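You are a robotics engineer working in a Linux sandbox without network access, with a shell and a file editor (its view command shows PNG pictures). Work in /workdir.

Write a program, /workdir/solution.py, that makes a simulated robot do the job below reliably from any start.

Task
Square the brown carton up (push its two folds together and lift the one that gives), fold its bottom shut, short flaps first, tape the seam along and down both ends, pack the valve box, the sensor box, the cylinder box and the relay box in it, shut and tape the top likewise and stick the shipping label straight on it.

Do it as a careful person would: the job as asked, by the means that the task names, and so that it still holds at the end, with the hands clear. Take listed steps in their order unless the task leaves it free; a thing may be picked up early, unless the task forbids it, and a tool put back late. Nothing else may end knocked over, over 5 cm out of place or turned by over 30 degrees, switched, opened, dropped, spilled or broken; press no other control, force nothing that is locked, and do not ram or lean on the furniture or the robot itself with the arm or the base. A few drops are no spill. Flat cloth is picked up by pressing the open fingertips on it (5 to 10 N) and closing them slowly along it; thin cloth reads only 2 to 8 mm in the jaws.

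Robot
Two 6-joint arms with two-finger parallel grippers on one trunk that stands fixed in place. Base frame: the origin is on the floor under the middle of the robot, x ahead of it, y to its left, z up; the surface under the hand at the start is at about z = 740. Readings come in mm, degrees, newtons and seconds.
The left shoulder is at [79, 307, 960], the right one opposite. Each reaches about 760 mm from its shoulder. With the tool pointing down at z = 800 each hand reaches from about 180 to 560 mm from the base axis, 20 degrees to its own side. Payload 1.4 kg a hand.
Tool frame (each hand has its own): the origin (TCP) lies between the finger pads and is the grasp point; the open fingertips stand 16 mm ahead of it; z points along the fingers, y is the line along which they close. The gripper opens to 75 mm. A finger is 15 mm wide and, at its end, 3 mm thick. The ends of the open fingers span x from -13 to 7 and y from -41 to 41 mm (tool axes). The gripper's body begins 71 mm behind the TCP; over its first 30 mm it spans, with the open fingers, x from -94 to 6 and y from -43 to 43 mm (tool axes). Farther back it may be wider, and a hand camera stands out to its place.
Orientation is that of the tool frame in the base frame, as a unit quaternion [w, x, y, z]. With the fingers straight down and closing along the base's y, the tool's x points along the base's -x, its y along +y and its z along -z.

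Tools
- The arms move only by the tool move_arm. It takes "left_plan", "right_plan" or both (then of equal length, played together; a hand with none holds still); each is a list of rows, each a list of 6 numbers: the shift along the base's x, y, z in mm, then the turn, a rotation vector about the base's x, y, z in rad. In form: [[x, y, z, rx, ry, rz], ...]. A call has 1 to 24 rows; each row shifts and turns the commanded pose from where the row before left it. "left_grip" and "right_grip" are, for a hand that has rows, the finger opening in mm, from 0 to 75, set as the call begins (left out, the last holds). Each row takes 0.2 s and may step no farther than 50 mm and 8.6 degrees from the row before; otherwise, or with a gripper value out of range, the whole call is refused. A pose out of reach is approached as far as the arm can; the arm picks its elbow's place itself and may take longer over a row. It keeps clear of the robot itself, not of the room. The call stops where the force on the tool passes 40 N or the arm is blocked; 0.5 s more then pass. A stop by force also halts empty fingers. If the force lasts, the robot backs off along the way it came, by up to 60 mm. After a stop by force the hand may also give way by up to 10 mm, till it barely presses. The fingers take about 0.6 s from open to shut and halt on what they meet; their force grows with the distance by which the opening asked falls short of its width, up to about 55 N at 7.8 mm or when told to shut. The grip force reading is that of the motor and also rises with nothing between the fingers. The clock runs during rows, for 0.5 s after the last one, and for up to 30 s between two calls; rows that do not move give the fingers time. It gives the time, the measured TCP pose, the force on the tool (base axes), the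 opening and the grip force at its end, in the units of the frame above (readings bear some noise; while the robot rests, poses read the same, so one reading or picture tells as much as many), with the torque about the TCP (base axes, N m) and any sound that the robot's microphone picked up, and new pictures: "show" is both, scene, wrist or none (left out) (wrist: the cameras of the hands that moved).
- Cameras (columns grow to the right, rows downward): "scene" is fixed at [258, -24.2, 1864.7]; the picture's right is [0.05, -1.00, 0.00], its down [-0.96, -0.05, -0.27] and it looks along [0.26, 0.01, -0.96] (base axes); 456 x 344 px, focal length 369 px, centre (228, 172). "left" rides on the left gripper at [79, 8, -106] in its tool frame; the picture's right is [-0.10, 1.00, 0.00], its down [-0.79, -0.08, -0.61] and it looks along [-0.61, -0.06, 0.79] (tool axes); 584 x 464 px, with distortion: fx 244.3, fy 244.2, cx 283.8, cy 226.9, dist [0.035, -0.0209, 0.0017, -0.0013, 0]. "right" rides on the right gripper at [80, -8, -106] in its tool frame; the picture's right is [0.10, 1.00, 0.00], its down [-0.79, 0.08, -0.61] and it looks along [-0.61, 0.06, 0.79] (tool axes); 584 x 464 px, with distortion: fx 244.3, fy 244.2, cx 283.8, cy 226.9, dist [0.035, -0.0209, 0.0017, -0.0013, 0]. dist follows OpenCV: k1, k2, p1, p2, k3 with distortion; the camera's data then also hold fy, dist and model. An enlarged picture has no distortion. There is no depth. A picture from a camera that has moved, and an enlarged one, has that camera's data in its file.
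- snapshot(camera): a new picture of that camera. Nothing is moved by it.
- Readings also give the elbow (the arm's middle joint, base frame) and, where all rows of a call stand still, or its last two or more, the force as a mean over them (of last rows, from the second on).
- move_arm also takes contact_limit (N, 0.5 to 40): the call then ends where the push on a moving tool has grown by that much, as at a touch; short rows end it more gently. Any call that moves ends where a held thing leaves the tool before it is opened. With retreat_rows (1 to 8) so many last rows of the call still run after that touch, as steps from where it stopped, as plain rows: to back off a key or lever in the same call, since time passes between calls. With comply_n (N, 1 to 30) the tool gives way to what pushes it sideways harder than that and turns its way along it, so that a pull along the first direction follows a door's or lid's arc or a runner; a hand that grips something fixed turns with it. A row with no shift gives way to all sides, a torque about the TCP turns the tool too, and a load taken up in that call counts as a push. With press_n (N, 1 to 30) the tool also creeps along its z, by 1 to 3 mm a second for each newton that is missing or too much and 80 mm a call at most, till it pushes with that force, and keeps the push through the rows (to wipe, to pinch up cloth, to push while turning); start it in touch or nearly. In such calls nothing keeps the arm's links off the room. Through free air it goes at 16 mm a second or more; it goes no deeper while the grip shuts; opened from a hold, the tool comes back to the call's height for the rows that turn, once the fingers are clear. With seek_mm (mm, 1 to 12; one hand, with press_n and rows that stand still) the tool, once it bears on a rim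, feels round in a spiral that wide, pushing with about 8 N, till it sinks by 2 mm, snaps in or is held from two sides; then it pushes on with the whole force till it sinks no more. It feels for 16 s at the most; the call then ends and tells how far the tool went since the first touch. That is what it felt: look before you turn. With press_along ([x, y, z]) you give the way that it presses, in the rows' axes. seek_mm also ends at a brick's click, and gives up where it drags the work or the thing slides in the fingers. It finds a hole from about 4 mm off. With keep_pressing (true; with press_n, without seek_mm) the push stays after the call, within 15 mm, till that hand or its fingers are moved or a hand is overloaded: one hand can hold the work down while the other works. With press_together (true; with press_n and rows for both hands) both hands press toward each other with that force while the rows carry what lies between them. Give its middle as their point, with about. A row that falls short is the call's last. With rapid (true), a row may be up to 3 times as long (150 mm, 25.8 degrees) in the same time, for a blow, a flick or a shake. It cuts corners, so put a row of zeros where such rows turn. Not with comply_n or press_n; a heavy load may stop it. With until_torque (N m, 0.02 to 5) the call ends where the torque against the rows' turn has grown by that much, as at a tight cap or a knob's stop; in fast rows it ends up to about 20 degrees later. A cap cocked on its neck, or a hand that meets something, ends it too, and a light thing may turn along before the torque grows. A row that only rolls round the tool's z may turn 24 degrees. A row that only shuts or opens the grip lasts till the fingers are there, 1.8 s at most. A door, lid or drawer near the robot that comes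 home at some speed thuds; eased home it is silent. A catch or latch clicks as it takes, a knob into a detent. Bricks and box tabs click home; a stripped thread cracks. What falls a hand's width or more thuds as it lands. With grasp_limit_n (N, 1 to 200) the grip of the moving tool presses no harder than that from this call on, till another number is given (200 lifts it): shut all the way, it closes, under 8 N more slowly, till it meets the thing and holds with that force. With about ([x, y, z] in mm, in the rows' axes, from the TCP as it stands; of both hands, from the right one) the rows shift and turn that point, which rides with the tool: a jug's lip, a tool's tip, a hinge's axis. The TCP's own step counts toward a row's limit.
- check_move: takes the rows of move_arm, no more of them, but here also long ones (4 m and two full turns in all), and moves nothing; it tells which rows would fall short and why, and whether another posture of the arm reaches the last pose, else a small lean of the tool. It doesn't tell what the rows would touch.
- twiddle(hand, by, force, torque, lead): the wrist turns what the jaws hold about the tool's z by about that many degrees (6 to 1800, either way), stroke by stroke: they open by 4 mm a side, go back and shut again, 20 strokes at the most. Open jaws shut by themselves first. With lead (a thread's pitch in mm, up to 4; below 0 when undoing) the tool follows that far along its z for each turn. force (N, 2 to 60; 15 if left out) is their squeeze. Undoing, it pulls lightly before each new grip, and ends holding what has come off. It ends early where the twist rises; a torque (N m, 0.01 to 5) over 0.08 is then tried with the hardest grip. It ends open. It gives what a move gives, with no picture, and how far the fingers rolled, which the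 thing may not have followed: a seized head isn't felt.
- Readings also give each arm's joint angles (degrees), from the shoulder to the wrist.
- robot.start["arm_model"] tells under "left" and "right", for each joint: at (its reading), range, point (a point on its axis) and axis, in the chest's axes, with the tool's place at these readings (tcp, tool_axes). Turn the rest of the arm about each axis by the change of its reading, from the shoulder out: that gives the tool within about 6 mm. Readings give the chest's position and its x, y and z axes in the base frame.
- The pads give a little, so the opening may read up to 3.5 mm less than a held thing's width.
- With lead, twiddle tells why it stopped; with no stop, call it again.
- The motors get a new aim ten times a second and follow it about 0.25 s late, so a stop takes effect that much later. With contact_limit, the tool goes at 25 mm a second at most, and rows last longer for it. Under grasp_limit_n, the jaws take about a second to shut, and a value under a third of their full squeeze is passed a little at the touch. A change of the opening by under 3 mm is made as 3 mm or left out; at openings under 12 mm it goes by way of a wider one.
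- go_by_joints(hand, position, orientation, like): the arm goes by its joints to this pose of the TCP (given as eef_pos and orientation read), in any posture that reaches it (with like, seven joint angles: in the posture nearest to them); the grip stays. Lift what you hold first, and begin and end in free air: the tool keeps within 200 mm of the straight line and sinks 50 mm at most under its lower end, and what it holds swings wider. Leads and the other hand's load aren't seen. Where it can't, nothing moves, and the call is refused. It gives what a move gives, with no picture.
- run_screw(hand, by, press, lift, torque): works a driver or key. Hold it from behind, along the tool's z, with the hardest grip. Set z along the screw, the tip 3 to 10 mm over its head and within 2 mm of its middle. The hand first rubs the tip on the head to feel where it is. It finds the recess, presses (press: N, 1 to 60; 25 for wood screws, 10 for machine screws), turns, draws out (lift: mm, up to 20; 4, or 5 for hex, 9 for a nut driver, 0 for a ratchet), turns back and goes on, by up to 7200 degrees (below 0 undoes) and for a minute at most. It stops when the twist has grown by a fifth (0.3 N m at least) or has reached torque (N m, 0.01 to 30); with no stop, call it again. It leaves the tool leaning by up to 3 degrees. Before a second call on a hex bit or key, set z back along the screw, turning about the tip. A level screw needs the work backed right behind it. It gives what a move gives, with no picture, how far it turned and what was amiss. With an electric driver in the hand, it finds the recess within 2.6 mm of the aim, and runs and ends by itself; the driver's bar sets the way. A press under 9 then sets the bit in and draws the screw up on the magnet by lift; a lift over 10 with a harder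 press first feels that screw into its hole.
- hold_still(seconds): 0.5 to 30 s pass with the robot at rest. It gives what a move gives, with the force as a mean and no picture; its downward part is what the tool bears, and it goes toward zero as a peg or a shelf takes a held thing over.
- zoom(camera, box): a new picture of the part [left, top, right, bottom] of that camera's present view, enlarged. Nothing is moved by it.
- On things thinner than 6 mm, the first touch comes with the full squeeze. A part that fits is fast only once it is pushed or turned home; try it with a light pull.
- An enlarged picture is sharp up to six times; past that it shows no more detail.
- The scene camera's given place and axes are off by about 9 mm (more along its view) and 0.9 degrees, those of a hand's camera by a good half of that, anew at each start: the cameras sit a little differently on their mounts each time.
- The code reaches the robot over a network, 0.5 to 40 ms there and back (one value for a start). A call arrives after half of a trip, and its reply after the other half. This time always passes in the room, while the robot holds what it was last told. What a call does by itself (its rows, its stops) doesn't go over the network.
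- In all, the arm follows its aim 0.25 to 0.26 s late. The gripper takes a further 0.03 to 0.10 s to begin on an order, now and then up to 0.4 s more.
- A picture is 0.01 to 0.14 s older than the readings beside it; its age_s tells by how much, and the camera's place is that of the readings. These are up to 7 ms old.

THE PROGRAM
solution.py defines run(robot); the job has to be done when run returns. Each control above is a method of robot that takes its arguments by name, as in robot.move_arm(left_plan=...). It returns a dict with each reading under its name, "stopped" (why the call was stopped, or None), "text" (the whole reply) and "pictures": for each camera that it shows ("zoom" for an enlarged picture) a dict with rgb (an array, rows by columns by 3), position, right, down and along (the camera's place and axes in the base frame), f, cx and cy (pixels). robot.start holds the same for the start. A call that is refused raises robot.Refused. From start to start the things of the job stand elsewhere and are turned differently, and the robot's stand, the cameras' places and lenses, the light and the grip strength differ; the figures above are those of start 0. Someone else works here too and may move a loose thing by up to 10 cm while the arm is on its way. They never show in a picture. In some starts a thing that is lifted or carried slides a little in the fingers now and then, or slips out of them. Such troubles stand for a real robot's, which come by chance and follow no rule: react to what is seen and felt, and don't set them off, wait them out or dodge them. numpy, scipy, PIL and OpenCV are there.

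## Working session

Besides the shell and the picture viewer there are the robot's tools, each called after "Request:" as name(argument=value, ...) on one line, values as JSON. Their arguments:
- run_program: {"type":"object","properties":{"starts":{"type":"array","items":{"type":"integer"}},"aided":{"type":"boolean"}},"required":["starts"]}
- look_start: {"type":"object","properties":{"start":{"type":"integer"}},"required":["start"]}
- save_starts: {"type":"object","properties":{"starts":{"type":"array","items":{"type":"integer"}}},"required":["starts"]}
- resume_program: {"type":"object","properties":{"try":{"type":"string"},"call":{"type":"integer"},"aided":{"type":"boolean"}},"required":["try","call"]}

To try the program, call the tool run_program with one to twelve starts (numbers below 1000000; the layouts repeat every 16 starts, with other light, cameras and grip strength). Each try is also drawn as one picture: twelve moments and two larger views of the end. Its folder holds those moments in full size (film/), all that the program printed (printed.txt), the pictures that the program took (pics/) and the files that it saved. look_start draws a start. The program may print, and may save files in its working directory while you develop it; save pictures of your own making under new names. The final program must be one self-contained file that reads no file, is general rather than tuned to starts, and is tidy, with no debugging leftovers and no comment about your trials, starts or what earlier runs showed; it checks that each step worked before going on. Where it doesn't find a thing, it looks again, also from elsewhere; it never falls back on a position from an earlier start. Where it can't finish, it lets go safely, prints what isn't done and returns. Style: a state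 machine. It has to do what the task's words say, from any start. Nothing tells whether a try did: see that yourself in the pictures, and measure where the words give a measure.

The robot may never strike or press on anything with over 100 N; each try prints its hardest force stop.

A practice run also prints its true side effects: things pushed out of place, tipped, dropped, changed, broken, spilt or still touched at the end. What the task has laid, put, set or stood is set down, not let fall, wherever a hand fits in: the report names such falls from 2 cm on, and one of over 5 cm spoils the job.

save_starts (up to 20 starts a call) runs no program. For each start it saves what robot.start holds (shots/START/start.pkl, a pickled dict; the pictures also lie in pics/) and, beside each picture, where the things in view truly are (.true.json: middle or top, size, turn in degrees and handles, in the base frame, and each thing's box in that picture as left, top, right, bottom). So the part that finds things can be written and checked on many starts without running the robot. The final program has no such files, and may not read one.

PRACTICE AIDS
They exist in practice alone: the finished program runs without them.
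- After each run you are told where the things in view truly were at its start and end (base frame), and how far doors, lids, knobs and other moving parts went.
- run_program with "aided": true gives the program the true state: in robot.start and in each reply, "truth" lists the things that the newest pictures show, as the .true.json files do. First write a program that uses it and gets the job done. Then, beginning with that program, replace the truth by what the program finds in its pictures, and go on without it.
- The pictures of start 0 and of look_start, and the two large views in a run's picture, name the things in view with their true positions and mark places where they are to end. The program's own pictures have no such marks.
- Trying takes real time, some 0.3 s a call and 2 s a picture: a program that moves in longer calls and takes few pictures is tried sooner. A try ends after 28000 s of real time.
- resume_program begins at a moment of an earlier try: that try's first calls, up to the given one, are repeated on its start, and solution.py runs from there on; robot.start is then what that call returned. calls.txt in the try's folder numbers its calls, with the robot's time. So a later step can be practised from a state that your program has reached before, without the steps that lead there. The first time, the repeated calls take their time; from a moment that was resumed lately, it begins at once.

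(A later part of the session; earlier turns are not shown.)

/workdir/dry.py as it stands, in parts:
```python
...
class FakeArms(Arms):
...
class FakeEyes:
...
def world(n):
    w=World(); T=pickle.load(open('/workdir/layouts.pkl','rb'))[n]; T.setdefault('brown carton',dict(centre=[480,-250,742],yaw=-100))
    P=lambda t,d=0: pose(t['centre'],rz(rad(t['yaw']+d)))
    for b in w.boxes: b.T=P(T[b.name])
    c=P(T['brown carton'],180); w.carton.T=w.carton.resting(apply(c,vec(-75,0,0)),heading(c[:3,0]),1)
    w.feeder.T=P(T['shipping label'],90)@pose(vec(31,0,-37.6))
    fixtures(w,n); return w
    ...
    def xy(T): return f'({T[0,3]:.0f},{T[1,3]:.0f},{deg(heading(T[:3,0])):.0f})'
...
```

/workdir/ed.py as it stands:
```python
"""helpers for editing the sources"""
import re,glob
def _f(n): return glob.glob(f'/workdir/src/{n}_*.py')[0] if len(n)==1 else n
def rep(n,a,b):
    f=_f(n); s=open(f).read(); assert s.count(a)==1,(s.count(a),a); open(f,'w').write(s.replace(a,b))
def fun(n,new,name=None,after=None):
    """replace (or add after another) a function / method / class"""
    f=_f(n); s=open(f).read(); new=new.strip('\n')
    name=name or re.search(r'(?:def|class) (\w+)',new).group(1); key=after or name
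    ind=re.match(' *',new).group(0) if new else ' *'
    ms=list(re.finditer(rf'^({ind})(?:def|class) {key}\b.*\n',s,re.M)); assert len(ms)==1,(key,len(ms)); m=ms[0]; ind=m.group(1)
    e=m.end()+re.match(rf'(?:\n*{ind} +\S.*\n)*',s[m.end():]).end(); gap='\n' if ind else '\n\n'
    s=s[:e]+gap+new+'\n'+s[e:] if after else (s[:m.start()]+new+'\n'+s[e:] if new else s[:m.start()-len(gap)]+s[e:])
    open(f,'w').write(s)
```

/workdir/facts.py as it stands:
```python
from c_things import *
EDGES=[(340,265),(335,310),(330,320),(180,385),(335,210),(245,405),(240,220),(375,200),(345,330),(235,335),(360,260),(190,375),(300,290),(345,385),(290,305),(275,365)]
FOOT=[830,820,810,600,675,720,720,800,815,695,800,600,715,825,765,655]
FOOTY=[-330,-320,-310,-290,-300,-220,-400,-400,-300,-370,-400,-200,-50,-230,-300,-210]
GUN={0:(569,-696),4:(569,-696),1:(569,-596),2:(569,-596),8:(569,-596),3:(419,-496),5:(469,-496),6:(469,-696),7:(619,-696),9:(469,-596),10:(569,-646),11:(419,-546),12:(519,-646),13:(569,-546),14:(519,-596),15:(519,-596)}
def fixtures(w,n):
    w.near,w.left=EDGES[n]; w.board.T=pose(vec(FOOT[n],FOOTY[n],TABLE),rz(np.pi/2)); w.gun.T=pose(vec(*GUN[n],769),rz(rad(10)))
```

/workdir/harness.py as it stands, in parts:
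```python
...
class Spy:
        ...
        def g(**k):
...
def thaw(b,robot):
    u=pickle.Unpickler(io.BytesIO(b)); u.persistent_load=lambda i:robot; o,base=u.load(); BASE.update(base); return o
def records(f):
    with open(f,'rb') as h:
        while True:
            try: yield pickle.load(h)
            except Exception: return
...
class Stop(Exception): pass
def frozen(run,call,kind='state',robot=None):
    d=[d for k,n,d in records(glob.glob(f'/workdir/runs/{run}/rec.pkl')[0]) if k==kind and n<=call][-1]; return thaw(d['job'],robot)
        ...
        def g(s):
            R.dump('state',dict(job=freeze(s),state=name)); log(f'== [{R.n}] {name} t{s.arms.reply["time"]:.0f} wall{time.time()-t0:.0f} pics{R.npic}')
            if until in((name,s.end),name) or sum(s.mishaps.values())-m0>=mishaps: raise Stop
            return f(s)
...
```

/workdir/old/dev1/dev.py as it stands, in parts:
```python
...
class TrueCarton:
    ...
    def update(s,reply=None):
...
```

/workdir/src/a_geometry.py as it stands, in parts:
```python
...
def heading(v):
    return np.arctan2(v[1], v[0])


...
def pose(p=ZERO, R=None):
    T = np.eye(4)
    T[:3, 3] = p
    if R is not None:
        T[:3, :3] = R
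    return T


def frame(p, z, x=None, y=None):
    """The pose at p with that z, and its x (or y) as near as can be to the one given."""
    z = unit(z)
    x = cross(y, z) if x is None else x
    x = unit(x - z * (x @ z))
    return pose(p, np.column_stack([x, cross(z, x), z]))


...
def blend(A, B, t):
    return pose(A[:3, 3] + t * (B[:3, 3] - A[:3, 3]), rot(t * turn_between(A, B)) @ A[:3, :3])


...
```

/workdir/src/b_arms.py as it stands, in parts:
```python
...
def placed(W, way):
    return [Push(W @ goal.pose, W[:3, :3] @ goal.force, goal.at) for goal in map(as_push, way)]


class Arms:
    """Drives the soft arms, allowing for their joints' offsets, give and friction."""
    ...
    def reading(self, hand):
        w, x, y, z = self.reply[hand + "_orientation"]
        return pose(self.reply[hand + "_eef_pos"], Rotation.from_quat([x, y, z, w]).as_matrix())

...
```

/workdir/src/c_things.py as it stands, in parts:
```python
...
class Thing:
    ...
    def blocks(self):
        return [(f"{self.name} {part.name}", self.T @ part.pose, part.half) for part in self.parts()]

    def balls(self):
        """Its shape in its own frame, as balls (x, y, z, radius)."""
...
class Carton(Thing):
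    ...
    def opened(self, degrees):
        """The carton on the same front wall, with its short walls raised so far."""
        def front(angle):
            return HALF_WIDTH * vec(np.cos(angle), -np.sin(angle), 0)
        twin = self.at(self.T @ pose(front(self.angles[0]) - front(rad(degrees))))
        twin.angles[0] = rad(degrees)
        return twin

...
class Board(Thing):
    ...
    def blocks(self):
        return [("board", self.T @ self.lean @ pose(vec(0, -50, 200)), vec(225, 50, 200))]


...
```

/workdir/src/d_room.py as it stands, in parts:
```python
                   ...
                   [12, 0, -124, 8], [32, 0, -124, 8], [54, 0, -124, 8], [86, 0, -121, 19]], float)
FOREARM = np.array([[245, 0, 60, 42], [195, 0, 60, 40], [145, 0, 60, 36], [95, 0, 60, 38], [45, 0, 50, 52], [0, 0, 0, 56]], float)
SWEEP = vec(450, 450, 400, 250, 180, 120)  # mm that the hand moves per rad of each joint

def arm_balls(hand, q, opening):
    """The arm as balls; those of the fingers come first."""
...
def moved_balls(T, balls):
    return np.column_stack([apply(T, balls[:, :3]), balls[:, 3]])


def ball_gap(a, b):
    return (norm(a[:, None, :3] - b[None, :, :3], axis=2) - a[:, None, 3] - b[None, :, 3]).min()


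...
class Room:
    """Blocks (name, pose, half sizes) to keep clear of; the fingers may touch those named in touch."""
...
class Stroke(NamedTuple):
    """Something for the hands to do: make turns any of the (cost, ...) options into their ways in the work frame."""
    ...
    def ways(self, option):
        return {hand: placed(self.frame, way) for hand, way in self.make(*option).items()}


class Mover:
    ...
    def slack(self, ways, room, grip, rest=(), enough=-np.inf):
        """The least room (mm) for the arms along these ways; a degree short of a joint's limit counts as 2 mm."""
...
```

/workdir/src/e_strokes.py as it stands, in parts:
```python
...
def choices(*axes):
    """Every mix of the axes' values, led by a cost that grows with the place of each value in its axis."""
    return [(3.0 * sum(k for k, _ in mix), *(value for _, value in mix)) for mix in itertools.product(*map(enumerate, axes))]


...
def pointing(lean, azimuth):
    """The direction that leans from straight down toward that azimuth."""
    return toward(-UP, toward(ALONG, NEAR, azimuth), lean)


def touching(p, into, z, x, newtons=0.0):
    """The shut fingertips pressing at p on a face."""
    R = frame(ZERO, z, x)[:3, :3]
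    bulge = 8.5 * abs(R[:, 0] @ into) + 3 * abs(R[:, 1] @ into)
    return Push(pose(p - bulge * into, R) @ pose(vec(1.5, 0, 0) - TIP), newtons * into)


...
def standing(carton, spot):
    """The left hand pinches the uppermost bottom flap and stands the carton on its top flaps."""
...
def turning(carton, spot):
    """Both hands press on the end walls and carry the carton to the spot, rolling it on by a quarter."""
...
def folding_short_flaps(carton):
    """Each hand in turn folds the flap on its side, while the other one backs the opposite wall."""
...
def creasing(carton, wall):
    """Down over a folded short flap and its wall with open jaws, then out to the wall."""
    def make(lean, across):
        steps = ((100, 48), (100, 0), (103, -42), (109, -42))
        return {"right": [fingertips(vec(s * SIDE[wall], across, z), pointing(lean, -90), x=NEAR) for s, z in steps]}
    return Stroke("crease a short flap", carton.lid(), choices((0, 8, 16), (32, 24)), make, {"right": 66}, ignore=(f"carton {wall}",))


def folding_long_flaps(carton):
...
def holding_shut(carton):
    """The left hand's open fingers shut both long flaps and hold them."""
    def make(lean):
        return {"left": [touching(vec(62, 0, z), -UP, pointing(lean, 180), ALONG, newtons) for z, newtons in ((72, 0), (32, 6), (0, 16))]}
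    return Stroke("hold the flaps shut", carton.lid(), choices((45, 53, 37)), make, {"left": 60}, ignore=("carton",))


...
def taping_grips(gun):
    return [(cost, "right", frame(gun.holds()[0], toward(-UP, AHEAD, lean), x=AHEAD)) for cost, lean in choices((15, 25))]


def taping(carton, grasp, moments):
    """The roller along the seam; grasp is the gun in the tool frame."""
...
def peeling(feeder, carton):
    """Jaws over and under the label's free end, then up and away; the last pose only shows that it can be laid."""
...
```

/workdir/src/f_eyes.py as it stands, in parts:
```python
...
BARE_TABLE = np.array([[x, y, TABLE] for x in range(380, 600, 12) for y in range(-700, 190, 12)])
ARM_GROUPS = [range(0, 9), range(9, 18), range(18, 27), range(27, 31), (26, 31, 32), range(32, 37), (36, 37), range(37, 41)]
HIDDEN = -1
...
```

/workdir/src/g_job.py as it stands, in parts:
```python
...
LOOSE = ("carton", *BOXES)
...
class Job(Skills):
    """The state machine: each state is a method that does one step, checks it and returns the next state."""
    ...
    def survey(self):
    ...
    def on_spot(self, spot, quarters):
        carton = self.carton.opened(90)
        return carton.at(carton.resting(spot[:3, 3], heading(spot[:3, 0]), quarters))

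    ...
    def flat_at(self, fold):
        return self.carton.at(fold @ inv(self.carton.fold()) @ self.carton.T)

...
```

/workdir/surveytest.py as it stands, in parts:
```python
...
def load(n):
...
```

```bash
cd /workdir && export OMP_NUM_THREADS=1 && python - <<'E'
from ed import *
rep('d','''FOREARM = np.array([[245, 0, 60, 42], [195, 0, 60, 40], [145, 0, 60, 36], [95, 0, 60, 38], [45, 0, 50, 52], [0, 0, 0, 56]], float)
''','''FOREARM = np.array([[245, 0, 60, 42], [195, 0, 60, 42], [145, 0, 60, 38], [95, 0, 60, 42]]
                   + [[x, y, z, 48] for x, z in ((40, 45), (0, 0)) for y in (-18, 18)], float)
''')
rep('f',"range(32, 37), (36, 37), range(37, 41)]","range(32, 38), range(36, 40), range(38, 43)]")
E
cat > t1.py <<'E'
from harness import *
j=frozen('059_start5',99,'look'); A=j.arms; m=j.mover; g=j.gun; BASE.update(NOMINAL_BASE)
g.grasp=inv(taping_grips(g)[0][2])
def st(c,along,lean,az,across=-56): return placed(c.lid(),[touching(vec(along, across, z), -UP, pointing(lean, az), UP, 0) for z in (30,0)])
room=Room(j.world.blocks(),ignore=('carton','tape gun','feeder','board',*BOXES))
for x,y,yaw in [(430,-130,120),(430,-130,125),(430,-130,115),(430,-130,110),(430,-150,120),(430,-170,120),(430,-170,115),(430,-190,120),(445,-170,120),(415,-170,120),(445,-170,125),(460,-170,125),(430,-210,120),(430,-210,115)]:
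    c=j.on_spot(pose(vec(x,y,740),rz(rad(yaw))),2)
    ah=taping(c,g.grasp,ON_TO_THE_END+DOWN_THE_END+CUT+AWAY).ways([0])['right']
    R=np.vstack([m.balls('right',ik('right',a.pose)[0]) for a in ah]); out=[]
    for o in itertools.product((90,70,45),(55,62,70),(115,130,145)):
        w=st(c,*o); out.append((round(m.slack({'left':w},room,{'left':30},[R])),o))
    tp=m.slack(taping(c,g.grasp,UP_AND_OVER+DOWN_THE_END+CUT+AWAY).ways([0]),room,{})
    c0=j.on_spot(pose(vec(x,y,740),rz(rad(yaw))),0)
    tp0=m.slack(taping(c0,g.grasp,UP_AND_OVER+DOWN_THE_END+CUT+AWAY).ways([0]),room,{})
    print((x,y,yaw),'taping',round(tp),round(tp0),'std',[s for s,o in out if o==(70,55,130)],sorted(out)[::-1][:4])
E
python t1.py
```

```text
(430, -130, 120) taping 56 28 std [-31] [(1, (90, 55, 145)), (-18, (90, 55, 130)), (-21, (90, 62, 130)), (-22, (90, 70, 130))]
(430, -130, 125) taping 58 18 std [1] [(6, (90, 70, 130)), (5, (90, 62, 130)), (5, (90, 55, 130)), (1, (70, 55, 130))]
(430, -130, 115) taping 50 40 std [-56] [(-15, (90, 55, 145)), (-16, (90, 62, 145)), (-21, (90, 70, 145)), (-24, (70, 62, 145))]
(430, -130, 110) taping 45 45 std [-62] [(-39, (90, 62, 145)), (-39, (90, 55, 145)), (-45, (90, 70, 145)), (-49, (70, 55, 145))]
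(430, -150, 120) taping 57 28 std [-21] [(-9, (90, 55, 130)), (-10, (90, 62, 130)), (-11, (90, 70, 130)), (-19, (70, 70, 130))]
(430, -170, 120) taping 58 28 std [-11] [(1, (90, 70, 130)), (1, (90, 62, 130)), (0, (90, 55, 130)), (-8, (70, 70, 130))]
(430, -170, 115) taping 52 40 std [-37] [(-6, (90, 55, 145)), (-16, (70, 55, 145)), (-23, (90, 70, 130)), (-24, (90, 62, 130))]
(430, -190, 120) taping 59 28 std [-5] [(6, (90, 70, 130)), (5, (90, 62, 130)), (4, (90, 55, 130)), (1, (70, 70, 130))]
(445, -170, 120) taping 62 42 std [-16] [(-3, (90, 70, 130)), (-6, (90, 62, 130)), (-8, (90, 55, 130)), (-10, (70, 70, 130))]
(415, -170, 120) taping 53 14 std [-6] [(5, (90, 62, 130)), (5, (90, 55, 130)), (4, (90, 70, 130)), (-5, (70, 70, 130))]
(445, -170, 125) taping 64 32 std [6] [(6, (90, 70, 130)), (6, (70, 62, 130)), (6, (70, 55, 130)), (5, (90, 62, 130))]
(460, -170, 125) taping 60 47 std [4] [(7, (70, 70, 130)), (6, (90, 70, 130)), (6, (70, 62, 130)), (5, (90, 62, 130))]
(430, -210, 120) taping 61 28 std [-1] [(6, (90, 70, 130)), (5, (90, 62, 130)), (5, (90, 55, 130)), (5, (70, 70, 130))]
(430, -210, 115) taping 56 40 std [-52] [(-10, (90, 70, 130)), (-13, (90, 62, 130)), (-16, (70, 70, 130)), (-18, (90, 55, 130))]
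```

```bash
cd /workdir && export OMP_NUM_THREADS=1 && cat > t1.py <<'E'
from harness import *
j=frozen('059_start5',99,'look'); A=j.arms; m=j.mover; g=j.gun; BASE.update(NOMINAL_BASE)
g.grasp=inv(taping_grips(g)[0][2])
def st(c,along,lean,az,roll,across=-56):
    z=pointing(lean,az); x=rot(z*rad(roll))@UP
    return placed(c.lid(),[touching(vec(along, across, h), -UP, z, x, 0) for h in (30,0)])
DOWN2=[(92, ROLLER_RADIUS, 50),(END, 11, 48), (BY_WALL - 1, 2, 44), (BY_WALL, -12, 40), (BY_WALL, -30, 38), (BY_WALL, -66, 36)]
for D in (ON_TO_THE_END+DOWN_THE_END,DOWN2):
  for x,y,yaw in [(430,-130,120),(430,-130,125),(430,-130,115),(430,-170,120),(430,-170,115),(445,-170,125),(445,-150,130),(430,-210,120),(430,-210,115)]:
    c=j.on_spot(pose(vec(x,y,740),rz(rad(yaw))),2); res=[]
    for qu in (2,0):
        c=j.on_spot(pose(vec(x,y,740),rz(rad(yaw))),qu)
        ah=taping(c,g.grasp,D+CUT+AWAY).ways([0])['right']
        R=np.vstack([m.balls('right',ik('right',a.pose)[0]) for a in ah]); out=[]
        for o in itertools.product((90,),(45,55,65),(115,130,145),(0,-20,20,-40,40)):
            w=st(c,*o); qs=[ik('left',a.pose) for a in w]; B=[arm_balls('left',q,30) for q,_ in qs]
            v=(round(2*deg(min(mm for _,mm in qs))),round(min(ball_gap(b[32:],R) for b in B)),round(min(ball_gap(b[18:32],R) for b in B)),round(min(ball_gap(b[:18],R) for b in B)))
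            out.append((min(v[:3]),v,o[1:]))
        res.append((sorted(out)[-1],[v for _,v,o in out if o==(55,130,0)][0]))
    print((x,y,yaw),*res)
E
python t1.py
```

```text
(430, -130, 120) ((17, (43, 17, 23, 14), (55, 145, 20)), (38, -8, 58, 15)) ((33, (33, 36, 36, 14), (65, 145, 20)), (46, 19, 58, 15))
(430, -130, 125) ((24, (34, 24, 39, 14), (45, 130, 0)), (36, 23, 58, 15)) ((41, (54, 43, 41, 18), (55, 130, 20)), (36, 51, 58, 15))
(430, -130, 115) ((-5, (20, -5, 37, 11), (55, 145, 0)), (11, -35, 58, 15)) ((22, (22, 25, 31, 11), (45, 145, 0)), (29, -18, 58, 15))
(430, -170, 120) ((23, (29, 26, 23, 14), (55, 145, 20)), (35, 10, 58, 15)) ((29, (39, 29, 58, 15), (55, 130, 0)), (39, 29, 58, 15))
(430, -170, 115) ((4, (6, 4, 37, 11), (55, 145, 0)), (13, -17, 58, 15)) ((23, (46, 26, 23, 14), (55, 145, 20)), (25, -9, 58, 15))
(445, -170, 125) ((30, (44, 30, 59, 18), (65, 130, 20)), (22, 30, 58, 15)) ((42, (49, 42, 59, 18), (65, 130, 20)), (22, 53, 58, 15))
(445, -150, 130) ((45, (51, 45, 47, 21), (65, 130, 40)), (11, 50, 58, 15)) ((47, (51, 63, 47, 21), (65, 130, 40)), (11, 74, 58, 15))
(430, -210, 120) ((21, (29, 21, 59, 18), (65, 130, 20)), (25, 18, 58, 15)) ((29, (35, 29, 59, 18), (65, 130, 20)), (25, 38, 58, 15))
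(430, -210, 115) ((11, (34, 11, 23, 14), (55, 145, 20)), (1, -8, 58, 15)) ((23, (34, 31, 23, 14), (55, 145, 20)), (17, 4, 58, 15))
(430, -130, 120) ((17, (43, 17, 22, 14), (55, 145, 20)), (38, 1, 57, 15)) ((27, (33, 27, 36, 14), (65, 145, 20)), (46, 18, 57, 15))
(430, -130, 125) ((26, (34, 26, 64, 15), (65, 130, 0)), (36, 24, 57, 15)) ((40, (54, 41, 40, 17), (55, 130, 20)), (36, 45, 57, 15))
(430, -130, 115) ((-2, (22, -2, 30, 12), (45, 145, 0)), (11, -27, 57, 15)) ((20, (22, 20, 30, 12), (45, 145, 0)), (29, -12, 57, 15))
(430, -170, 120) ((22, (29, 31, 22, 14), (55, 145, 20)), (35, 15, 57, 15)) ((29, (39, 29, 57, 15), (55, 130, 0)), (39, 29, 57, 15))
(430, -170, 115) ((7, (36, 7, 36, 14), (65, 145, 20)), (13, -13, 57, 15)) ((21, (46, 21, 22, 14), (55, 145, 20)), (25, 1, 57, 15))
(445, -170, 125) ((34, (44, 34, 59, 17), (65, 130, 20)), (22, 34, 57, 15)) ((45, (49, 45, 59, 17), (65, 130, 20)), (22, 47, 57, 15))
(445, -150, 130) ((47, (51, 50, 47, 21), (65, 130, 40)), (11, 50, 57, 15)) ((47, (51, 63, 47, 21), (65, 130, 40)), (11, 66, 57, 15))
(430, -210, 120) ((26, (29, 26, 59, 17), (65, 130, 20)), (25, 25, 57, 15)) ((35, (35, 36, 59, 17), (65, 130, 20)), (25, 36, 57, 15))
(430, -210, 115) ((19, (34, 19, 22, 14), (55, 145, 20)), (1, -2, 57, 15)) ((22, (34, 29, 22, 14), (55, 145, 20)), (17, 10, 57, 15))
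```

```bash
cd /workdir && export OMP_NUM_THREADS=1 && python - <<'E'
from ed import *
fun('e','''
def steadying(carton):
    """The left hand bears on the far flap, beside the gun."""
    def make(along, lean, azimuth, roll):
        z = pointing(lean, azimuth)
        return {"left": [touching(vec(along, -56, up), -UP, z, rot(rad(roll) * z) @ UP, newtons) for up, newtons in ((30, 0), (0, 0), (0, 18))]}
    options = choices((80, 90), (60, 50), (130, 145), (20, 0, 40))
    return Stroke("steady the carton", carton.lid(), options, make, {"left": 30}, ignore=("carton",))
''')
E
cat > t1.py <<'E'
from dry import *
import sys
def sl(j,st,rest=()):
    room=Room(j.world.blocks(),st.touch,st.ignore+LOOSE); b=-99
    for _,*o in st.options: b=max(b,j.mover.slack(st.ways(o),room,st.grip,rest,b))
    return round(b)
for n in map(int,sys.argv[1:]):
    w=world(n); A=FakeArms(); A.world=w; j=Job(A,w,FakeEyes(w,A)); j.survey(); print('layout',n,'near',w.near,'board',w.board.p,round(deg(w.board.yaw)),'feeder',w.feeder.p)
    grasp=inv(taping_grips(j.gun)[0][2]); G=j.gun.balls()
    for x,y,yaw in [(430,-130,120),(430,-150,125),(430,-150,130),(445,-150,130),(430,-170,130),(430,-130,130),(445,-170,135),(460,-170,130),(415,-170,125)]:
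        spot=pose(vec(x,y,740),rz(rad(yaw))); r={}
        for qu in (2,0):
            c=j.on_spot(spot,qu); ah=taping(c,grasp,ON_TO_THE_END+DOWN_THE_END+CUT+AWAY).ways([0])['right']
            R=np.vstack([b for a in ah for b in (arm_balls('right',ik('right',a.pose)[0],22),moved_balls(a.pose@grasp,G))])
            for k,v in dict(tape=sl(j,taping(c,grasp,UP_AND_OVER+DOWN_THE_END+CUT+AWAY)),long=sl(j,folding_long_flaps(c)),hold=sl(j,holding_shut(c)),steady=sl(j,steadying(c),[R])).items(): r.setdefault(k,[]).append(v)
        c=j.on_spot(spot,2)
        r.update(stand=sl(j,standing(j.flat_at(j.open_spot).opened(84),spot)),short=sl(j,folding_short_flaps(c)),cr=[sl(j,creasing(c,h)) for h in SIDE],turn=[sl(j,turning(c,spot)),sl(j,turning(j.on_spot(spot,3),j.packing_spot))],peel=sl(j,peeling(w.feeder,j.on_spot(spot,0))))
        print((x,y,yaw),*[f'{k}{v}' for k,v in r.items()])
E
python - <<'E'
from dry import *
for n in range(16):
    w=world(n); print(n,'near',w.near,'left',w.left,'board',w.board.p,round(deg(w.board.yaw)),'feeder',w.feeder.p,'gun',w.gun.p,round(deg(w.gun.yaw)),'carton',w.carton.p,round(deg(w.carton.yaw)))
E
python t1.py 3 5 0
```

```text
0 near 340 left 265 board [ 830. -330.  740.] 90 feeder [696. -40. 777.] gun [ 569. -696.  769.] 10 carton [ 520. -330.  746.] 90
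1 near 335 left 310 board [ 820. -320.  740.] 90 feeder [696.  10. 777.] gun [ 569. -596.  769.] 10 carton [ 520. -280.  746.] 90
2 near 330 left 320 board [ 810. -310.  740.] 90 feeder [696.  10. 777.] gun [ 569. -596.  769.] 10 carton [ 520. -280.  746.] 90
3 near 180 left 385 board [ 600. -290.  740.] 90 feeder [597. 116. 777.] gun [ 419. -496.  769.] 10 carton [ 351. -158.  746.] 121
4 near 335 left 210 board [ 675. -300.  740.] 90 feeder [565. -43. 777.] gun [ 569. -696.  769.] 10 carton [ 484. -386.  746.] 80
5 near 245 left 405 board [ 720. -220.  740.] 90 feeder [596. 110. 777.] gun [ 469. -496.  769.] 10 carton [ 420. -180.  746.] 90
6 near 240 left 220 board [ 720. -400.  740.] 90 feeder [596. -90. 777.] gun [ 469. -696.  769.] 10 carton [ 420. -380.  746.] 90
7 near 375 left 200 board [ 800. -400.  740.] 90 feeder [770. -50. 777.] gun [ 619. -696.  769.] 10 carton [ 528. -362.  746.] 75
8 near 345 left 330 board [ 815. -300.  740.] 90 feeder [696.  10. 777.] gun [ 569. -596.  769.] 10 carton [ 520. -280.  746.] 90
9 near 235 left 335 board [ 695. -370.  740.] 90 feeder [654.   4. 777.] gun [ 469. -596.  769.] 10 carton [ 487. -227.  746.] 98
10 near 360 left 260 board [ 800. -400.  740.] 90 feeder [741. -28. 777.] gun [ 569. -646.  769.] 10 carton [ 539. -284.  746.] 74
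11 near 190 left 375 board [ 600. -200.  740.] 90 feeder [478.  95. 777.] gun [ 419. -546.  769.] 10 carton [ 424. -193.  746.] 85
12 near 300 left 290 board [715. -50. 740.] 90 feeder [524.   3. 777.] gun [ 519. -646.  769.] 10 carton [ 467. -324.  746.] 80
13 near 345 left 385 board [ 825. -230.  740.] 90 feeder [713.  14. 777.] gun [ 569. -546.  769.] 10 carton [ 493. -261.  746.] 107
14 near 290 left 305 board [ 765. -300.  740.] 90 feeder [646.  10. 777.] gun [ 519. -596.  769.] 10 carton [ 470. -280.  746.] 90
15 near 275 left 365 board [ 655. -210.  740.] 90 feeder [636.  68. 777.] gun [ 519. -596.  769.] 10 carton [ 456. -291.  746.] 98
layout 3 near 180 board [ 600. -290.  740.] 90 feeder [597. 116. 777.]
(430, -130, 120) tape[56, 28] long[11, 11] hold[65, 64] steady[4, 5] stand22 short39 cr[49, 44] turn[19, 10] peel58
(430, -150, 125) tape[58, 18] long[11, 11] hold[65, 63] steady[9, 12] stand22 short13 cr[52, 40] turn[-3, 10] peel58
(430, -150, 130) tape[50, 10] long[11, 11] hold[65, 63] steady[12, 12] stand22 short-47 cr[53, 36] turn[-38, 10] peel58
(445, -150, 130) tape[59, 24] long[11, 11] hold[64, 63] steady[12, 12] stand22 short-57 cr[51, 32] turn[-57, 7] peel58
(430, -170, 130) tape[53, 10] long[11, 11] hold[62, 63] steady[12, 12] stand22 short-64 cr[53, 36] turn[-49, 10] peel58
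(430, -130, 130) tape[48, 10] long[11, 11] hold[65, 64] steady[12, 12] stand22 short-33 cr[52, 37] turn[-24, 10] peel58
(445, -170, 135) tape[51, 17] long[11, 11] hold[59, 62] steady[12, 12] stand22 short-78 cr[52, 27] turn[-80, -23] peel58
(460, -170, 130) tape[51, 32] long[11, 11] hold[56, 62] steady[12, 12] stand22 short-71 cr[51, 27] turn[-75, -10] peel58
(415, -170, 125) tape[51, 5] long[11, 11] hold[65, 63] steady[12, 12] stand22 short9 cr[54, 43] turn[12, 10] peel58
layout 5 near 245 board [ 720. -220.  740.] 90 feeder [596. 110. 777.]
(430, -130, 120) tape[56, 28] long[11, 11] hold[65, 64] steady[4, 5] stand26 short39 cr[49, 44] turn[30, 10] peel58
(430, -150, 125) tape[58, 18] long[11, 11] hold[65, 63] steady[9, 12] stand26 short13 cr[52, 40] turn[19, 10] peel58
(430, -150, 130) tape[50, 10] long[11, 11] hold[65, 63] steady[12, 12] stand26 short-47 cr[53, 36] turn[-38, 10] peel58
(445, -150, 130) tape[59, 24] long[11, 11] hold[64, 63] steady[12, 12] stand26 short-57 cr[51, 32] turn[-57, 10] peel58
(430, -170, 130) tape[53, 10] long[11, 11] hold[62, 63] steady[12, 12] stand26 short-64 cr[53, 36] turn[-49, 10] peel58
(430, -130, 130) tape[48, 10] long[11, 11] hold[65, 64] steady[12, 12] stand26 short-33 cr[52, 37] turn[3, 10] peel58
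(445, -170, 135) tape[51, 17] long[11, 11] hold[59, 62] steady[12, 12] stand26 short-78 cr[52, 27] turn[-80, 3] peel58
(460, -170, 130) tape[53, 38] long[11, 11] hold[56, 62] steady[12, 12] stand26 short-71 cr[51, 27] turn[-75, 10] peel58
(415, -170, 125) tape[51, 5] long[11, 11] hold[65, 63] steady[12, 12] stand26 short9 cr[54, 43] turn[22, 8] peel58
layout 0 near 340 board [ 830. -330.  740.] 90 feeder [696. -40. 777.]
(430, -130, 120) tape[56, 28] long[11, 11] hold[65, 64] steady[4, 5] stand26 short39 cr[49, 44] turn[30, 21] peel54
(430, -150, 125) tape[58, 18] long[11, 11] hold[65, 63] steady[9, 12] stand26 short13 cr[52, 40] turn[19, 21] peel54
(430, -150, 130) tape[50, 10] long[11, 11] hold[65, 63] steady[12, 12] stand26 short-47 cr[53, 36] turn[-38, 18] peel54
(445, -150, 130) tape[59, 24] long[11, 11] hold[64, 63] steady[12, 12] stand26 short-57 cr[51, 32] turn[-57, 21] peel54
(430, -170, 130) tape[53, 10] long[11, 11] hold[62, 63] steady[12, 12] stand26 short-64 cr[53, 36] turn[-49, 18] peel54
(430, -130, 130) tape[48, 10] long[11, 11] hold[65, 64] steady[12, 12] stand26 short-33 cr[52, 37] turn[3, 18] peel54
(445, -170, 135) tape[51, 17] long[11, 11] hold[59, 62] steady[12, 12] stand26 short-78 cr[52, 27] turn[-80, 3] peel54
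(460, -170, 130) tape[53, 38] long[11, 11] hold[56, 62] steady[12, 12] stand26 short-71 cr[51, 27] turn[-75, 21] peel54
(415, -170, 125) tape[51, 5] long[11, 11] hold[65, 63] steady[12, 12] stand26 short9 cr[54, 43] turn[22, 18] peel54
```

```bash
cd /workdir && export OMP_NUM_THREADS=1 && cat > t1.py <<'E'
from dry import *
w=world(5); A=FakeArms(); A.world=w; j=Job(A,w,FakeEyes(w,A))
grasp=inv(taping_grips(j.gun)[0][2]); G=j.gun.balls()
def st(c,along,lean,az,roll,across=-56):
    z=pointing(lean,az); x=rot(z*rad(roll))@UP
    return placed(c.lid(),[touching(vec(along, across, h), -UP, z, x, 0) for h in (20,0)])
DOWN2=[(92, ROLLER_RADIUS, 50),(END, 11, 48), (BY_WALL - 1, 2, 44), (BY_WALL, -12, 42), (BY_WALL, -30, 42), (BY_WALL, -66, 42)]
for D in (ON_TO_THE_END+DOWN_THE_END+CUT+AWAY,ON_TO_THE_END+DOWN_THE_END+CUT+AWAY[:1],DOWN2+CUT+AWAY[:1]):
  for x,y,yaw in [(430,-130,120),(430,-170,120),(420,-150,124)]:
    res=[]
    for qu in (2,):
        c=j.on_spot(pose(vec(x,y,740),rz(rad(yaw))),qu)
        ah=taping(c,grasp,D).ways([0])['right']
        R=np.vstack([b for a in ah for b in (arm_balls('right',ik('right',a.pose)[0],22),moved_balls(a.pose@grasp,G))]); out=[]
        for o in itertools.product((90,),(20,35,50,65,78),range(90,181,10),range(-90,91,15)):
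            ww=st(c,*o); qs=[ik('left',a.pose) for a in ww]; jm=round(2*deg(min(mm for _,mm in qs)))
            if jm<15: continue
            B=[arm_balls('left',q,30) for q,_ in qs]
            v=(jm,round(min(ball_gap(b[32:],R) for b in B)),round(min(ball_gap(b[18:32],R) for b in B)),round(min(ball_gap(b[:18],R) for b in B)))
            out.append((min(v[:3]),v,o[1:]))
        res+=sorted(out)[::-1][:4]
    print((x,y,yaw),*res)
E
time python t1.py
```

```text
(430, -130, 120) (15, (35, 15, 18, 16), (65, 150, 30)) (15, (21, 20, 15, 13), (50, 150, 15)) (15, (20, 15, 41, 14), (50, 140, 0)) (12, (51, 12, 25, 16), (50, 140, 15))
(430, -170, 120) (21, (38, 21, 25, 16), (50, 140, 15)) (18, (21, 24, 18, 16), (65, 150, 30)) (16, (25, 16, 49, 16), (65, 140, 15)) (15, (53, 15, 35, 17), (65, 140, 30))
(420, -150, 124) (32, (45, 32, 35, 17), (65, 140, 30)) (30, (30, 30, 48, 16), (50, 130, 0)) (28, (36, 28, 36, 21), (78, 140, 90)) (28, (36, 28, 31, 24), (78, 140, 75))
(430, -130, 120) (15, (35, 15, 18, 16), (65, 150, 30)) (15, (21, 20, 15, 13), (50, 150, 15)) (15, (20, 15, 41, 14), (50, 140, 0)) (12, (51, 12, 25, 16), (50, 140, 15))
(430, -170, 120) (21, (38, 21, 25, 16), (50, 140, 15)) (18, (21, 24, 18, 16), (65, 150, 30)) (16, (25, 16, 49, 16), (65, 140, 15)) (15, (53, 15, 35, 17), (65, 140, 30))
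(420, -150, 124) (32, (45, 32, 35, 17), (65, 140, 30)) (30, (30, 30, 48, 16), (50, 130, 0)) (28, (36, 28, 36, 21), (78, 140, 90)) (28, (36, 28, 33, 24), (78, 140, 75))
(430, -130, 120) (17, (35, 17, 19, 16), (65, 150, 30)) (16, (21, 21, 16, 13), (50, 150, 15)) (14, (20, 14, 41, 14), (50, 140, 0)) (11, (19, 11, 16, 13), (35, 140, 0))
(430, -170, 120) (24, (25, 24, 49, 16), (65, 140, 15)) (23, (38, 23, 26, 16), (50, 140, 15)) (22, (53, 22, 36, 17), (65, 140, 30)) (21, (52, 21, 25, 20), (65, 140, 45))
(420, -150, 124) (34, (45, 34, 36, 17), (65, 140, 30)) (31, (48, 31, 52, 20), (65, 130, 30)) (31, (47, 31, 63, 18), (65, 130, 15)) (31, (36, 31, 37, 24), (78, 140, 75))
real	0m3.827s
user	0m3.592s
sys	0m0.158s
```

```bash
cd /workdir && export OMP_NUM_THREADS=1 && python - <<'E'
from ed import *
rep('e',"choices((80, 90), (60, 50), (130, 145), (20, 0, 40))","choices((80, 90), (62, 50), (130, 140), (25, 5, 45))")
E
cat > t1.py <<'E'
from dry import *
import sys
def sl(j,st,rest=()):
    room=Room(j.world.blocks(),st.touch,st.ignore+LOOSE); b=-99
    for _,*o in st.options: b=max(b,j.mover.slack(st.ways(o),room,st.grip,rest,b))
    return round(b)
for n in map(int,sys.argv[1:]):
    w=world(n); A=FakeArms(); A.world=w; j=Job(A,w,FakeEyes(w,A)); j.survey(); xy=lambda T:f'({T[0,3]:.0f},{T[1,3]:.0f},{deg(heading(T[:3,0])):.0f})'
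    print('layout',n,'near',w.near,'board',w.board.p,'feeder',w.feeder.p,'spot',xy(j.spot),'pack',xy(j.packing_spot),'open',xy(j.open_spot))
    grasp=inv(taping_grips(j.gun)[0][2]); G=j.gun.balls(); x0,y0=j.spot[:2,3]
    for x,y,yaw in [(x0,y0,125),(x0,y0,130),(x0+15,y0,130),(x0+15,y0,135)]:
        spot=pose(vec(x,y,740),rz(rad(yaw))); r={}
        for qu in (2,0):
            c=j.on_spot(spot,qu); ah=taping(c,grasp,ON_TO_THE_END+DOWN_THE_END+CUT+AWAY).ways([0])['right']
            R=np.vstack([b for a in ah for b in (arm_balls('right',ik('right',a.pose)[0],22),moved_balls(a.pose@grasp,G))])
            for k,v in dict(tape=sl(j,taping(c,grasp,UP_AND_OVER+DOWN_THE_END+CUT+AWAY)),long=sl(j,folding_long_flaps(c)),steady=sl(j,steadying(c),[R])).items(): r.setdefault(k,[]).append(v)
        c=j.on_spot(spot,2)
        r.update(clear=round(Room(w.blocks(), ignore=("table", *LOOSE)).gap(moved_balls(c.T, c.balls()))),cr=[sl(j,creasing(c,h)) for h in SIDE],turn=[sl(j,turning(c,s)) for s in (j.spot,blend(j.spot,j.packing_spot,.5),j.packing_spot)])
        print(xy(spot),*[f'{k}{v}' for k,v in r.items()])
E
python t1.py 3 5 7 11 & python t1.py 12 15 4 10 > o2.txt; wait; cat o2.txt
```

```text
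layout 3 near 180 board [ 600. -290.  740.] feeder [597. 116. 777.] spot (430,-130,120) pack (430,-210,120) open (450,-90,84)
(430,-130,125) tape[58, 18] long[11, 11] steady[10, 12] clear40 cr[50, 40] turn[19, 20, 18]
(430,-130,130) tape[48, 10] long[11, 11] steady[12, 12] clear38 cr[52, 37] turn[19, 20, 18]
(445,-130,130) tape[59, 24] long[11, 11] steady[12, 12] clear23 cr[50, 32] turn[19, 20, 18]
(445,-130,135) tape[52, 17] long[11, 11] steady[12, 12] clear22 cr[51, 28] turn[-8, -8, -8]
layout 5 near 245 board [ 720. -220.  740.] feeder [596. 110. 777.] spot (430,-130,120) pack (430,-170,112) open (450,-110,92)
(430,-130,125) tape[58, 18] long[11, 11] steady[10, 12] clear100 cr[50, 40] turn[26, 26, 26]
(430,-130,130) tape[48, 10] long[11, 11] steady[12, 12] clear108 cr[52, 37] turn[23, 23, 23]
(445,-130,130) tape[59, 24] long[11, 11] steady[12, 12] clear97 cr[50, 32] turn[23, 23, 23]
(445,-130,135) tape[52, 17] long[11, 11] steady[12, 12] clear105 cr[51, 28] turn[22, 22, 22]
layout 7 near 375 board [ 800. -400.  740.] feeder [770. -50. 777.] spot (460,-130,120) pack (460,-250,112) open (450,-130,92)
(460,-130,125) tape[62, 47] long[11, 11] steady[7, 10] clear122 cr[47, 32] turn[19, 18, 9]
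(460,-130,130) tape[57, 38] long[11, 11] steady[12, 12] clear115 cr[48, 27] turn[19, 18, 9]
(475,-130,130) tape[52, 53] long[11, 11] steady[12, 12] clear101 cr[46, 19] turn[19, 18, 9]
(475,-130,135) tape[45, 46] long[11, 11] steady[12, 12] clear95 cr[47, 12] turn[15, 15, 9]
layout 11 near 190 board [ 600. -200.  740.] feeder [478.  95. 777.] spot (430,-130,120) pack (460,-230,112) open (375,-150,92)
(430,-130,125) tape[58, 18] long[11, 11] steady[10, 10] clear36 cr[50, 40] turn[19, 26, 18]
(430,-130,130) tape[48, 10] long[11, 11] steady[12, 10] clear38 cr[52, 37] turn[19, 23, 18]
(445,-130,130) tape[59, 24] long[11, 11] steady[12, 10] clear23 cr[50, 32] turn[19, 23, 18]
(445,-130,135) tape[52, 17] long[11, 11] steady[12, 10] clear22 cr[51, 28] turn[-8, -8, -8]
layout 12 near 300 board [715. -50. 740.] feeder [524.   3. 777.] spot (415,-190,120) pack (415,-250,112) open (375,-210,92)
(415,-190,125) tape[52, 5] long[11, 11] steady[12, 10] clear26 cr[54, 42] turn[22, 22, 22]
(415,-190,130) tape[49, -1] long[11, 11] steady[12, 10] clear32 cr[54, 38] turn[22, 22, 22]
(430,-190,130) tape[59, 10] long[11, 11] steady[12, 10] clear20 cr[54, 35] turn[22, 22, 22]
(430,-190,135) tape[50, 5] long[11, 11] steady[12, 10] clear27 cr[53, 31] turn[-37, -33, -32]
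layout 15 near 275 board [ 655. -210.  740.] feeder [636.  68. 777.] spot (430,-130,120) pack (445,-250,112) open (420,-70,92)
(430,-130,125) tape[58, 18] long[11, 11] steady[10, 12] clear95 cr[50, 40] turn[26, 26, 20]
(430,-130,130) tape[48, 10] long[11, 11] steady[12, 12] clear92 cr[52, 37] turn[23, 23, 20]
(445,-130,130) tape[59, 24] long[11, 11] steady[12, 12] clear77 cr[50, 32] turn[23, 23, 20]
(445,-130,135) tape[52, 17] long[11, 11] steady[12, 12] clear76 cr[51, 28] turn[22, 22, 20]
layout 4 near 335 board [ 675. -300.  740.] feeder [565. -43. 777.] spot (415,-170,120) pack (445,-250,112) open (375,-170,108)
(415,-170,125) tape[51, 5] long[11, 11] steady[12, 10] clear26 cr[54, 43] turn[22, 22, 20]
(415,-170,130) tape[42, -1] long[11, 11] steady[12, 12] clear26 cr[54, 39] turn[22, 22, 20]
(430,-170,130) tape[53, 10] long[11, 11] steady[12, 12] clear16 cr[53, 36] turn[22, 22, 20]
(430,-170,135) tape[51, 5] long[11, 11] steady[12, 12] clear16 cr[53, 32] turn[17, 17, 17]
layout 10 near 360 board [ 800. -400.  740.] feeder [741. -28. 777.] spot (445,-130,120) pack (445,-250,112) open (450,-70,92)
(445,-130,125) tape[65, 32] long[11, 11] steady[10, 12] clear131 cr[49, 37] turn[26, 26, 20]
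(445,-130,130) tape[59, 24] long[11, 11] steady[12, 12] clear124 cr[50, 32] turn[23, 23, 20]
(460,-130,130) tape[57, 38] long[11, 11] steady[12, 12] clear113 cr[48, 27] turn[24, 24, 20]
(460,-130,135) tape[50, 31] long[11, 11] steady[12, 12] clear104 cr[49, 21] turn[22, 22, 20]
```

```bash
cd /workdir && ./lg 059_start5 36 72 | cut -c1-220 | grep -v settle; echo; ./lg 059_start9 | sed -n '/fold_long_flaps/,$p' | head -14 | cut -c1-260
```

```text
 [36] look cpu0.6 carton (432,-131,867) y120 roll180 sq84 err [0.1 -5 0.9] [0.3 -0.2 -0.3] 397/400;
== [36] stand t81 wall82 pics12
== [36] fold_short_flaps t81 wall82 pics12
 [37] approach t84 L lag[3 0 4] F[-2 3 4] g0.0 R lag[-2 -2 -1] F[0 -1 1] g0.0 
 [40] look lr cpu0.4 carton (432,-129,866) y120 roll-180 sq85 ft2 err [-0.5 -3.5 0] [-0.2 0.2 -0.1] 498/510;
 [42] fold_short_flaps t90 L lag[13 -19 23] F[0 0 -5] g0.0 R lag[5 1 5] F[0 0 0] g0.0 | (419,-96,866) y117 roll180 sq87 lb122 ft2
 [44] fold_short_flaps t99 L lag[-13 8 -23] F[2 -4 -6] g0.0 R lag[7 13 14] F[1 0 -6] g0.0 | (440,-124,866) y116 roll-180 sq87 lb64 rb124
 [45] fold_short_flaps t102 L lag[-6 3 -8] F[2 -3 -5] g0.0 R lag[3 2 -1] F[0 1 -1] g0.0 | (440,-125,866) y115 roll-180 sq87 lb64 rb63 ft2
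 [46] look cpu0.1 carton (440,-129,867) y115 roll-180 sq88 lb60 rb60 err [-0.5 -4.3 0.5] [-0.1 0 -0.2] 343/344;
== [46] crease t102 wall99 pics16
 [47] approach t105 L lag[3 0 -2] F[0 0 0] g0.0 R lag[1 0 2] F[0 0 1] g65.9 | (440,-125,866) y115 roll-180 sq87 lb64 rb63
 [49] look r cpu0.3 carton (440,-129,867) y115 roll-180 sq87 lb61 rb61 err [-0.4 -4.1 0.4] [-0.1 0 0] 381/417;
 [51] crease t108 R lag[-1 4 -9] F[0 1 -4] g66.1 | (440,-125,866) y115 roll180 sq88 lb125 rb63
 [52] grip t110 R lag[0 2 -7] F[1 1 -4] g6.4 | (446,-125,866) y118 roll-180 sq88 lb172 rb63
 [53] grip t112 R lag[0 1 -6] F[1 1 -3] g60.0 | (444,-122,866) y116 roll180 sq87 lb132 rb63
 [54] crease t113 R lag[-1 3 2] F[0 0 1] g60.0 | (443,-122,866) y116 roll-180 sq87 lb115 rb63
== [54] crease t113 wall108 pics18
 [55] approach t115 R lag[2 1 6] F[0 0 3] g65.9 
 [57] look r cpu0.3 carton (443,-126,867) y116 roll-180 sq87 lb89 rb60 fb-2 err [0.2 -4.1 0.5] [0.1 0 -0.2] 379/395;
 [59] crease t118 R lag[1 -5 -14] F[1 -1 -6] g66.1 | (443,-122,866) y116 roll-180 sq87 lb93 rb123
 [60] grip t120 R lag[-2 -3 -13] F[1 0 -6] g5.6 | (439,-121,866) y120 roll180 sq87 lb93 rb172
 [61] crease t120 R lag[-3 -4 -14] F[1 -1 -6] g5.4 | (434,-119,867) y119 roll179 sq91 lb93 rb172
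 [62] grip t121 R lag[-3 -4 -10] F[0 -1 -4] g60.2 | (437,-124,866) y120 roll180 sq90 lb93 rb128
 [63] crease t123 R lag[-2 -1 -4] F[0 0 -2] g60.2 | (437,-125,866) y120 roll-180 sq90 lb93 rb95
== [63] crease t123 wall115 pics20
== [63] fold_long_flaps t123 wall115 pics20
 [64] approach t127 L lag[0 1 2] F[0 0 0] g0.0 R lag[1 1 5] F[-1 -1 1] g0.0 
 [67] look lr cpu0.4 carton (438,-129,867) y120 roll180 sq90 lb88 rb92 err [0.6 -3.5 0.4] [0.1 0 0.4] 425/431;
 [69] fold_long_flaps t133 L lag[-2 -6 3] F[0 -1 -8] g0.0 R lag[5 1 2] F[0 0 -7] g0.0 | (430,-129,866) y125 roll180 sq88 lb93 rb95 fb90 bb90 ft2
 [70] fold_long_flaps t135 L lag[2 -1 -3] F[0 0 0] g0.0 R lag[2 -1 -4] F[1 0 -1] g0.0 | (431,-127,866) y125 roll180 sq88 lb93 rb95 fb46 bb46
== [70] fetch_gun t135 wall125 pics23
 [71] approach t138 L lag[4 1 -1] F[0 0 0] g0.0 R lag[2 0 0] F[1 0 -1] g56.0 | (432,-127,866) y125 roll-180 sq88 lb88 rb95 fb46 bb46

== [96] fold_long_flaps t160 wall128 pics26
 [97] approach t164 L lag[-1 0 -5] F[0 0 0] g0.0 R lag[1 1 0] F[1 2 -2] g0.0 
 [100] look lr cpu0.4 carton (427,-131,867) y124 roll180 sq87 lb91 rb89 err [-1.5 -1.7 0.4] [0.1 0 0] 395/410;
 [101] settle t165 L lag[1 -2 17] F[0 0 1] g0.0 R lag[1 -1 4] F[-1 -1 1] g0.0 
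 [102] fold_long_flaps t170 L lag[-29 -23 -13] F[0 -8 -13] g0.0 R lag[3 2 4] F[0 0 -7] g0.0 | (412,-139,866) y126 roll179 sq88 lb90 rb94 fb90 bb22 ft12 bt-3
 [103] fold_long_flaps t172 L lag[2 1 5] F[0 0 1] g0.0 R lag[0 -2 0] F[-1 -1 1] g0.0 | (391,-151,866) y130 roll180 sq87 lb90 rb94 fb43 bb8 ft2
== [103] fetch_gun t172 wall138 pics29
 [104] approach t176 L lag[0 1 0] F[0 1 -2] g0.0 R lag[0 0 0] F[0 0 0] g55.7 | (395,-175,866) y134 roll-180 sq88 lb91 rb94 fb47 bb50 ft2
 refuted carton 0/73
 search carton 0.34 None
 [106] look r cpu0.7 tape gun (467,-600,769) y10 err [-1.5 -4.4 0.3] [0 -0.1 0.4] 234/239;
 [107] settle t177 R lag[2 -2 5] F[0 0 0] g55.7 
 [108] take t179 R lag[2 -1 -2] F[0 0 -2] g55.7 | (395,-174,866) y134 roll-180 sq88 lb91 rb94 fb50 bb50 ft2
 [109] grip t180 R lag[0 1 -3] F[0 0 -1] g21.9 
```

```bash
cd /workdir && cat > t3.py <<'E'
import re,glob,numpy as np,sys
np.set_printoptions(precision=1,suppress=True,linewidth=200)
A=[];S=[]
for f in sorted(glob.glob('runs/*/log.txt')):
    if int(f[5:8])<int(sys.argv[1]): continue
    last={}
    for l in open(f):
        m=re.match(r'\s+\[\d+\] (\w+) t',l)
        if not m: continue
        for h,v in re.findall(r'([LR]) lag\[([^\]]*)\]',l):
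            v=np.array(v.split(),float)
            if m[1]=='settle' and h in last: S.append(np.r_[last[h],v])
            if m[1]=='approach': A.append(v)
            last[h]=v
A=np.array(A);S=np.array(S); n=np.linalg.norm
print(len(A),'approach mean',A.mean(0),'sd',A.std(0),'pct',np.percentile(n(A,axis=1),[50,90,99]))
print(len(S),'before',S[:,:3].mean(0),S[:,:3].std(0),np.percentile(n(S[:,:3],axis=1),[50,90,99]),'after',S[:,3:].mean(0),S[:,3:].std(0),np.percentile(n(S[:,3:],axis=1),[50,90,99]))
E
python t3.py 53; head -c 1500 runs/059_start9/calls.txt; ls runs | tail -12; du -sh runs
```

```text
213 approach mean [-0.4  0.  -0.8] sd [4.6 2.3 4.3] pct [ 2.8  5.4 38.4]
150 before [-0.  -0.1 -0.1] [2.2 1.6 2.9] [ 3.   5.4 12. ] after [ 0.4 -0.   0.8] [1.9 1.4 2.8] [2.8 5.5 8.3]
1 2.5 s move_arm
2 2.5 s snapshot
3 5.5 s snapshot
4 8.8 s move_arm
5 8.8 s zoom
6 8.9 s snapshot
7 9.9 s move_arm
8 11.4 s move_arm
9 13.8 s move_arm
10 14.9 s move_arm
11 16.5 s move_arm
12 18.0 s move_arm
13 19.0 s move_arm
14 20.1 s move_arm
15 22.1 s move_arm
16 22.2 s zoom
17 22.2 s snapshot
18 23.3 s move_arm
19 24.8 s move_arm
20 27.1 s move_arm
21 28.3 s move_arm
22 33.7 s move_arm
23 35.2 s move_arm
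24 36.2 s move_arm
25 37.3 s move_arm
26 39.7 s move_arm
27 39.7 s zoom
28 39.8 s snapshot
29 41.6 s move_arm
30 44.1 s move_arm
31 45.3 s move_arm
32 50.7 s move_arm
33 52.0 s move_arm
34 53.6 s move_arm
35 54.5 s move_arm
36 55.7 s move_arm
37 58.5 s move_arm
38 58.5 s zoom
39 58.6 s snapshot
40 59.6 s move_arm
41 63.5 s move_arm
42 66.1 s move_arm
43 66.1 s snapshot
44 69.5 s move_arm
45 69.5 s zoom
46 69.5 s snapshot
47 69.6 s snapshot
48 70.7 s move_arm
49 72.2 s move_arm
50 73.0 s move_arm
51 74.3 s move_arm
52 79.7 s move_arm
53 82.7 s move_arm
54 88.1 s move_arm
55 93.4 s move_arm
56 94.9 s move_arm
57 97.3 s move_arm
58 97.4 s snapshot
59 102.9 s move_arm
60 102.9 s zoom
61 103.0 s snapshot
62 104.0 s move_arm
63 105.3 s move_arm
64 106.5 s move_arm
65 111.8 s move_arm
66 112.5 s move_arm
67 113.5 s move_arm
68 114.8 s move_arm
69 117.8 s move_arm
70 117.9 s snapshot
71 121.3 s move_arm
72 121.3 s zoom
73 121.4 s snapshot
74 121.5 s snapshot
75 122.5 s move_arm
76 126.7 s move_arm
77 132.1 s move_arm
78 136.2 s move_arm
79 139.0 s move_arm
80 139.0 s zoom
81 142055_start1
056_start1
056_start5
056_start9
057_start1
057_start5
057_start9
058_start5
059_start1
059_start3
059_start5
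059_start9
866M	runs
```

```bash
cd /workdir && export OMP_NUM_THREADS=1 && cat > t3.py <<'E'
from harness import *
for run in ('059_start9','059_start5'):
    s=pickle.load(open(f'shots/{run.split("start")[1]}/start.pkl','rb'))
    def cam(p): return frame(p['position'],p['along'],x=vec(*p['right']))
    class R: start=s
    A0=Arms(R); M={h:inv(A0.reading(h))@cam(s['pictures'][h]) for h in SIDE}; out=[]
    for k,n,d in records(f'runs/{run}/rec.pkl'):
        if k=='look': j=thaw(d['job'],None)
        if k=='pic' and d['key'] in SIDE:
            h=d['key']; T=cam(d['pic'])@inv(M[h]); out.append(f"{n}{h[0]}{(T[:3,3]-j.arms.reading(h)[:3,3]).round()}")
    print(*out)
E
python t3.py
```

```text
6l[-1.  0. -0.] 17l[-1. -1. -0.] 28l[-0.  1. -0.] 39r[0. 0. 0.] 46l[-0.  0.  0.] 47r[-0.  0.  0.] 61l[ 0.  1. -2.] 73l[-1.  0. -1.] 74r[-0. -1. -1.] 83r[-0. -0. -0.] 90r[-0. -0. -1.] 99l[-1.  1. -0.] 100r[-1. -1. -1.] 106r[-0. -0.  0.] 113l[-1.  1. -0.] 116l[-1.  1. -2.] 122l[-1.  1. -0.] 123r[-1. -1. -2.]
6r[-0.  0.  0.] 12l[0. 0. 1.] 13r[-1.  1. -1.] 27l[-2. -1.  0.] 39l[-0. -1.  1.] 40r[-0. -3. -0.] 49r[-0.  0.  0.] 57r[-0. -0. -0.] 66l[ 0. -0.  1.] 67r[-1. -0. -1.] 73r[-1. -0.  0.] 79l[-0. -1.  1.] 86l[-0. -0.  1.] 87r[-1. -1. -1.] 95r[-2. -0. -1.] 99l[-1. -0. -1.]
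```

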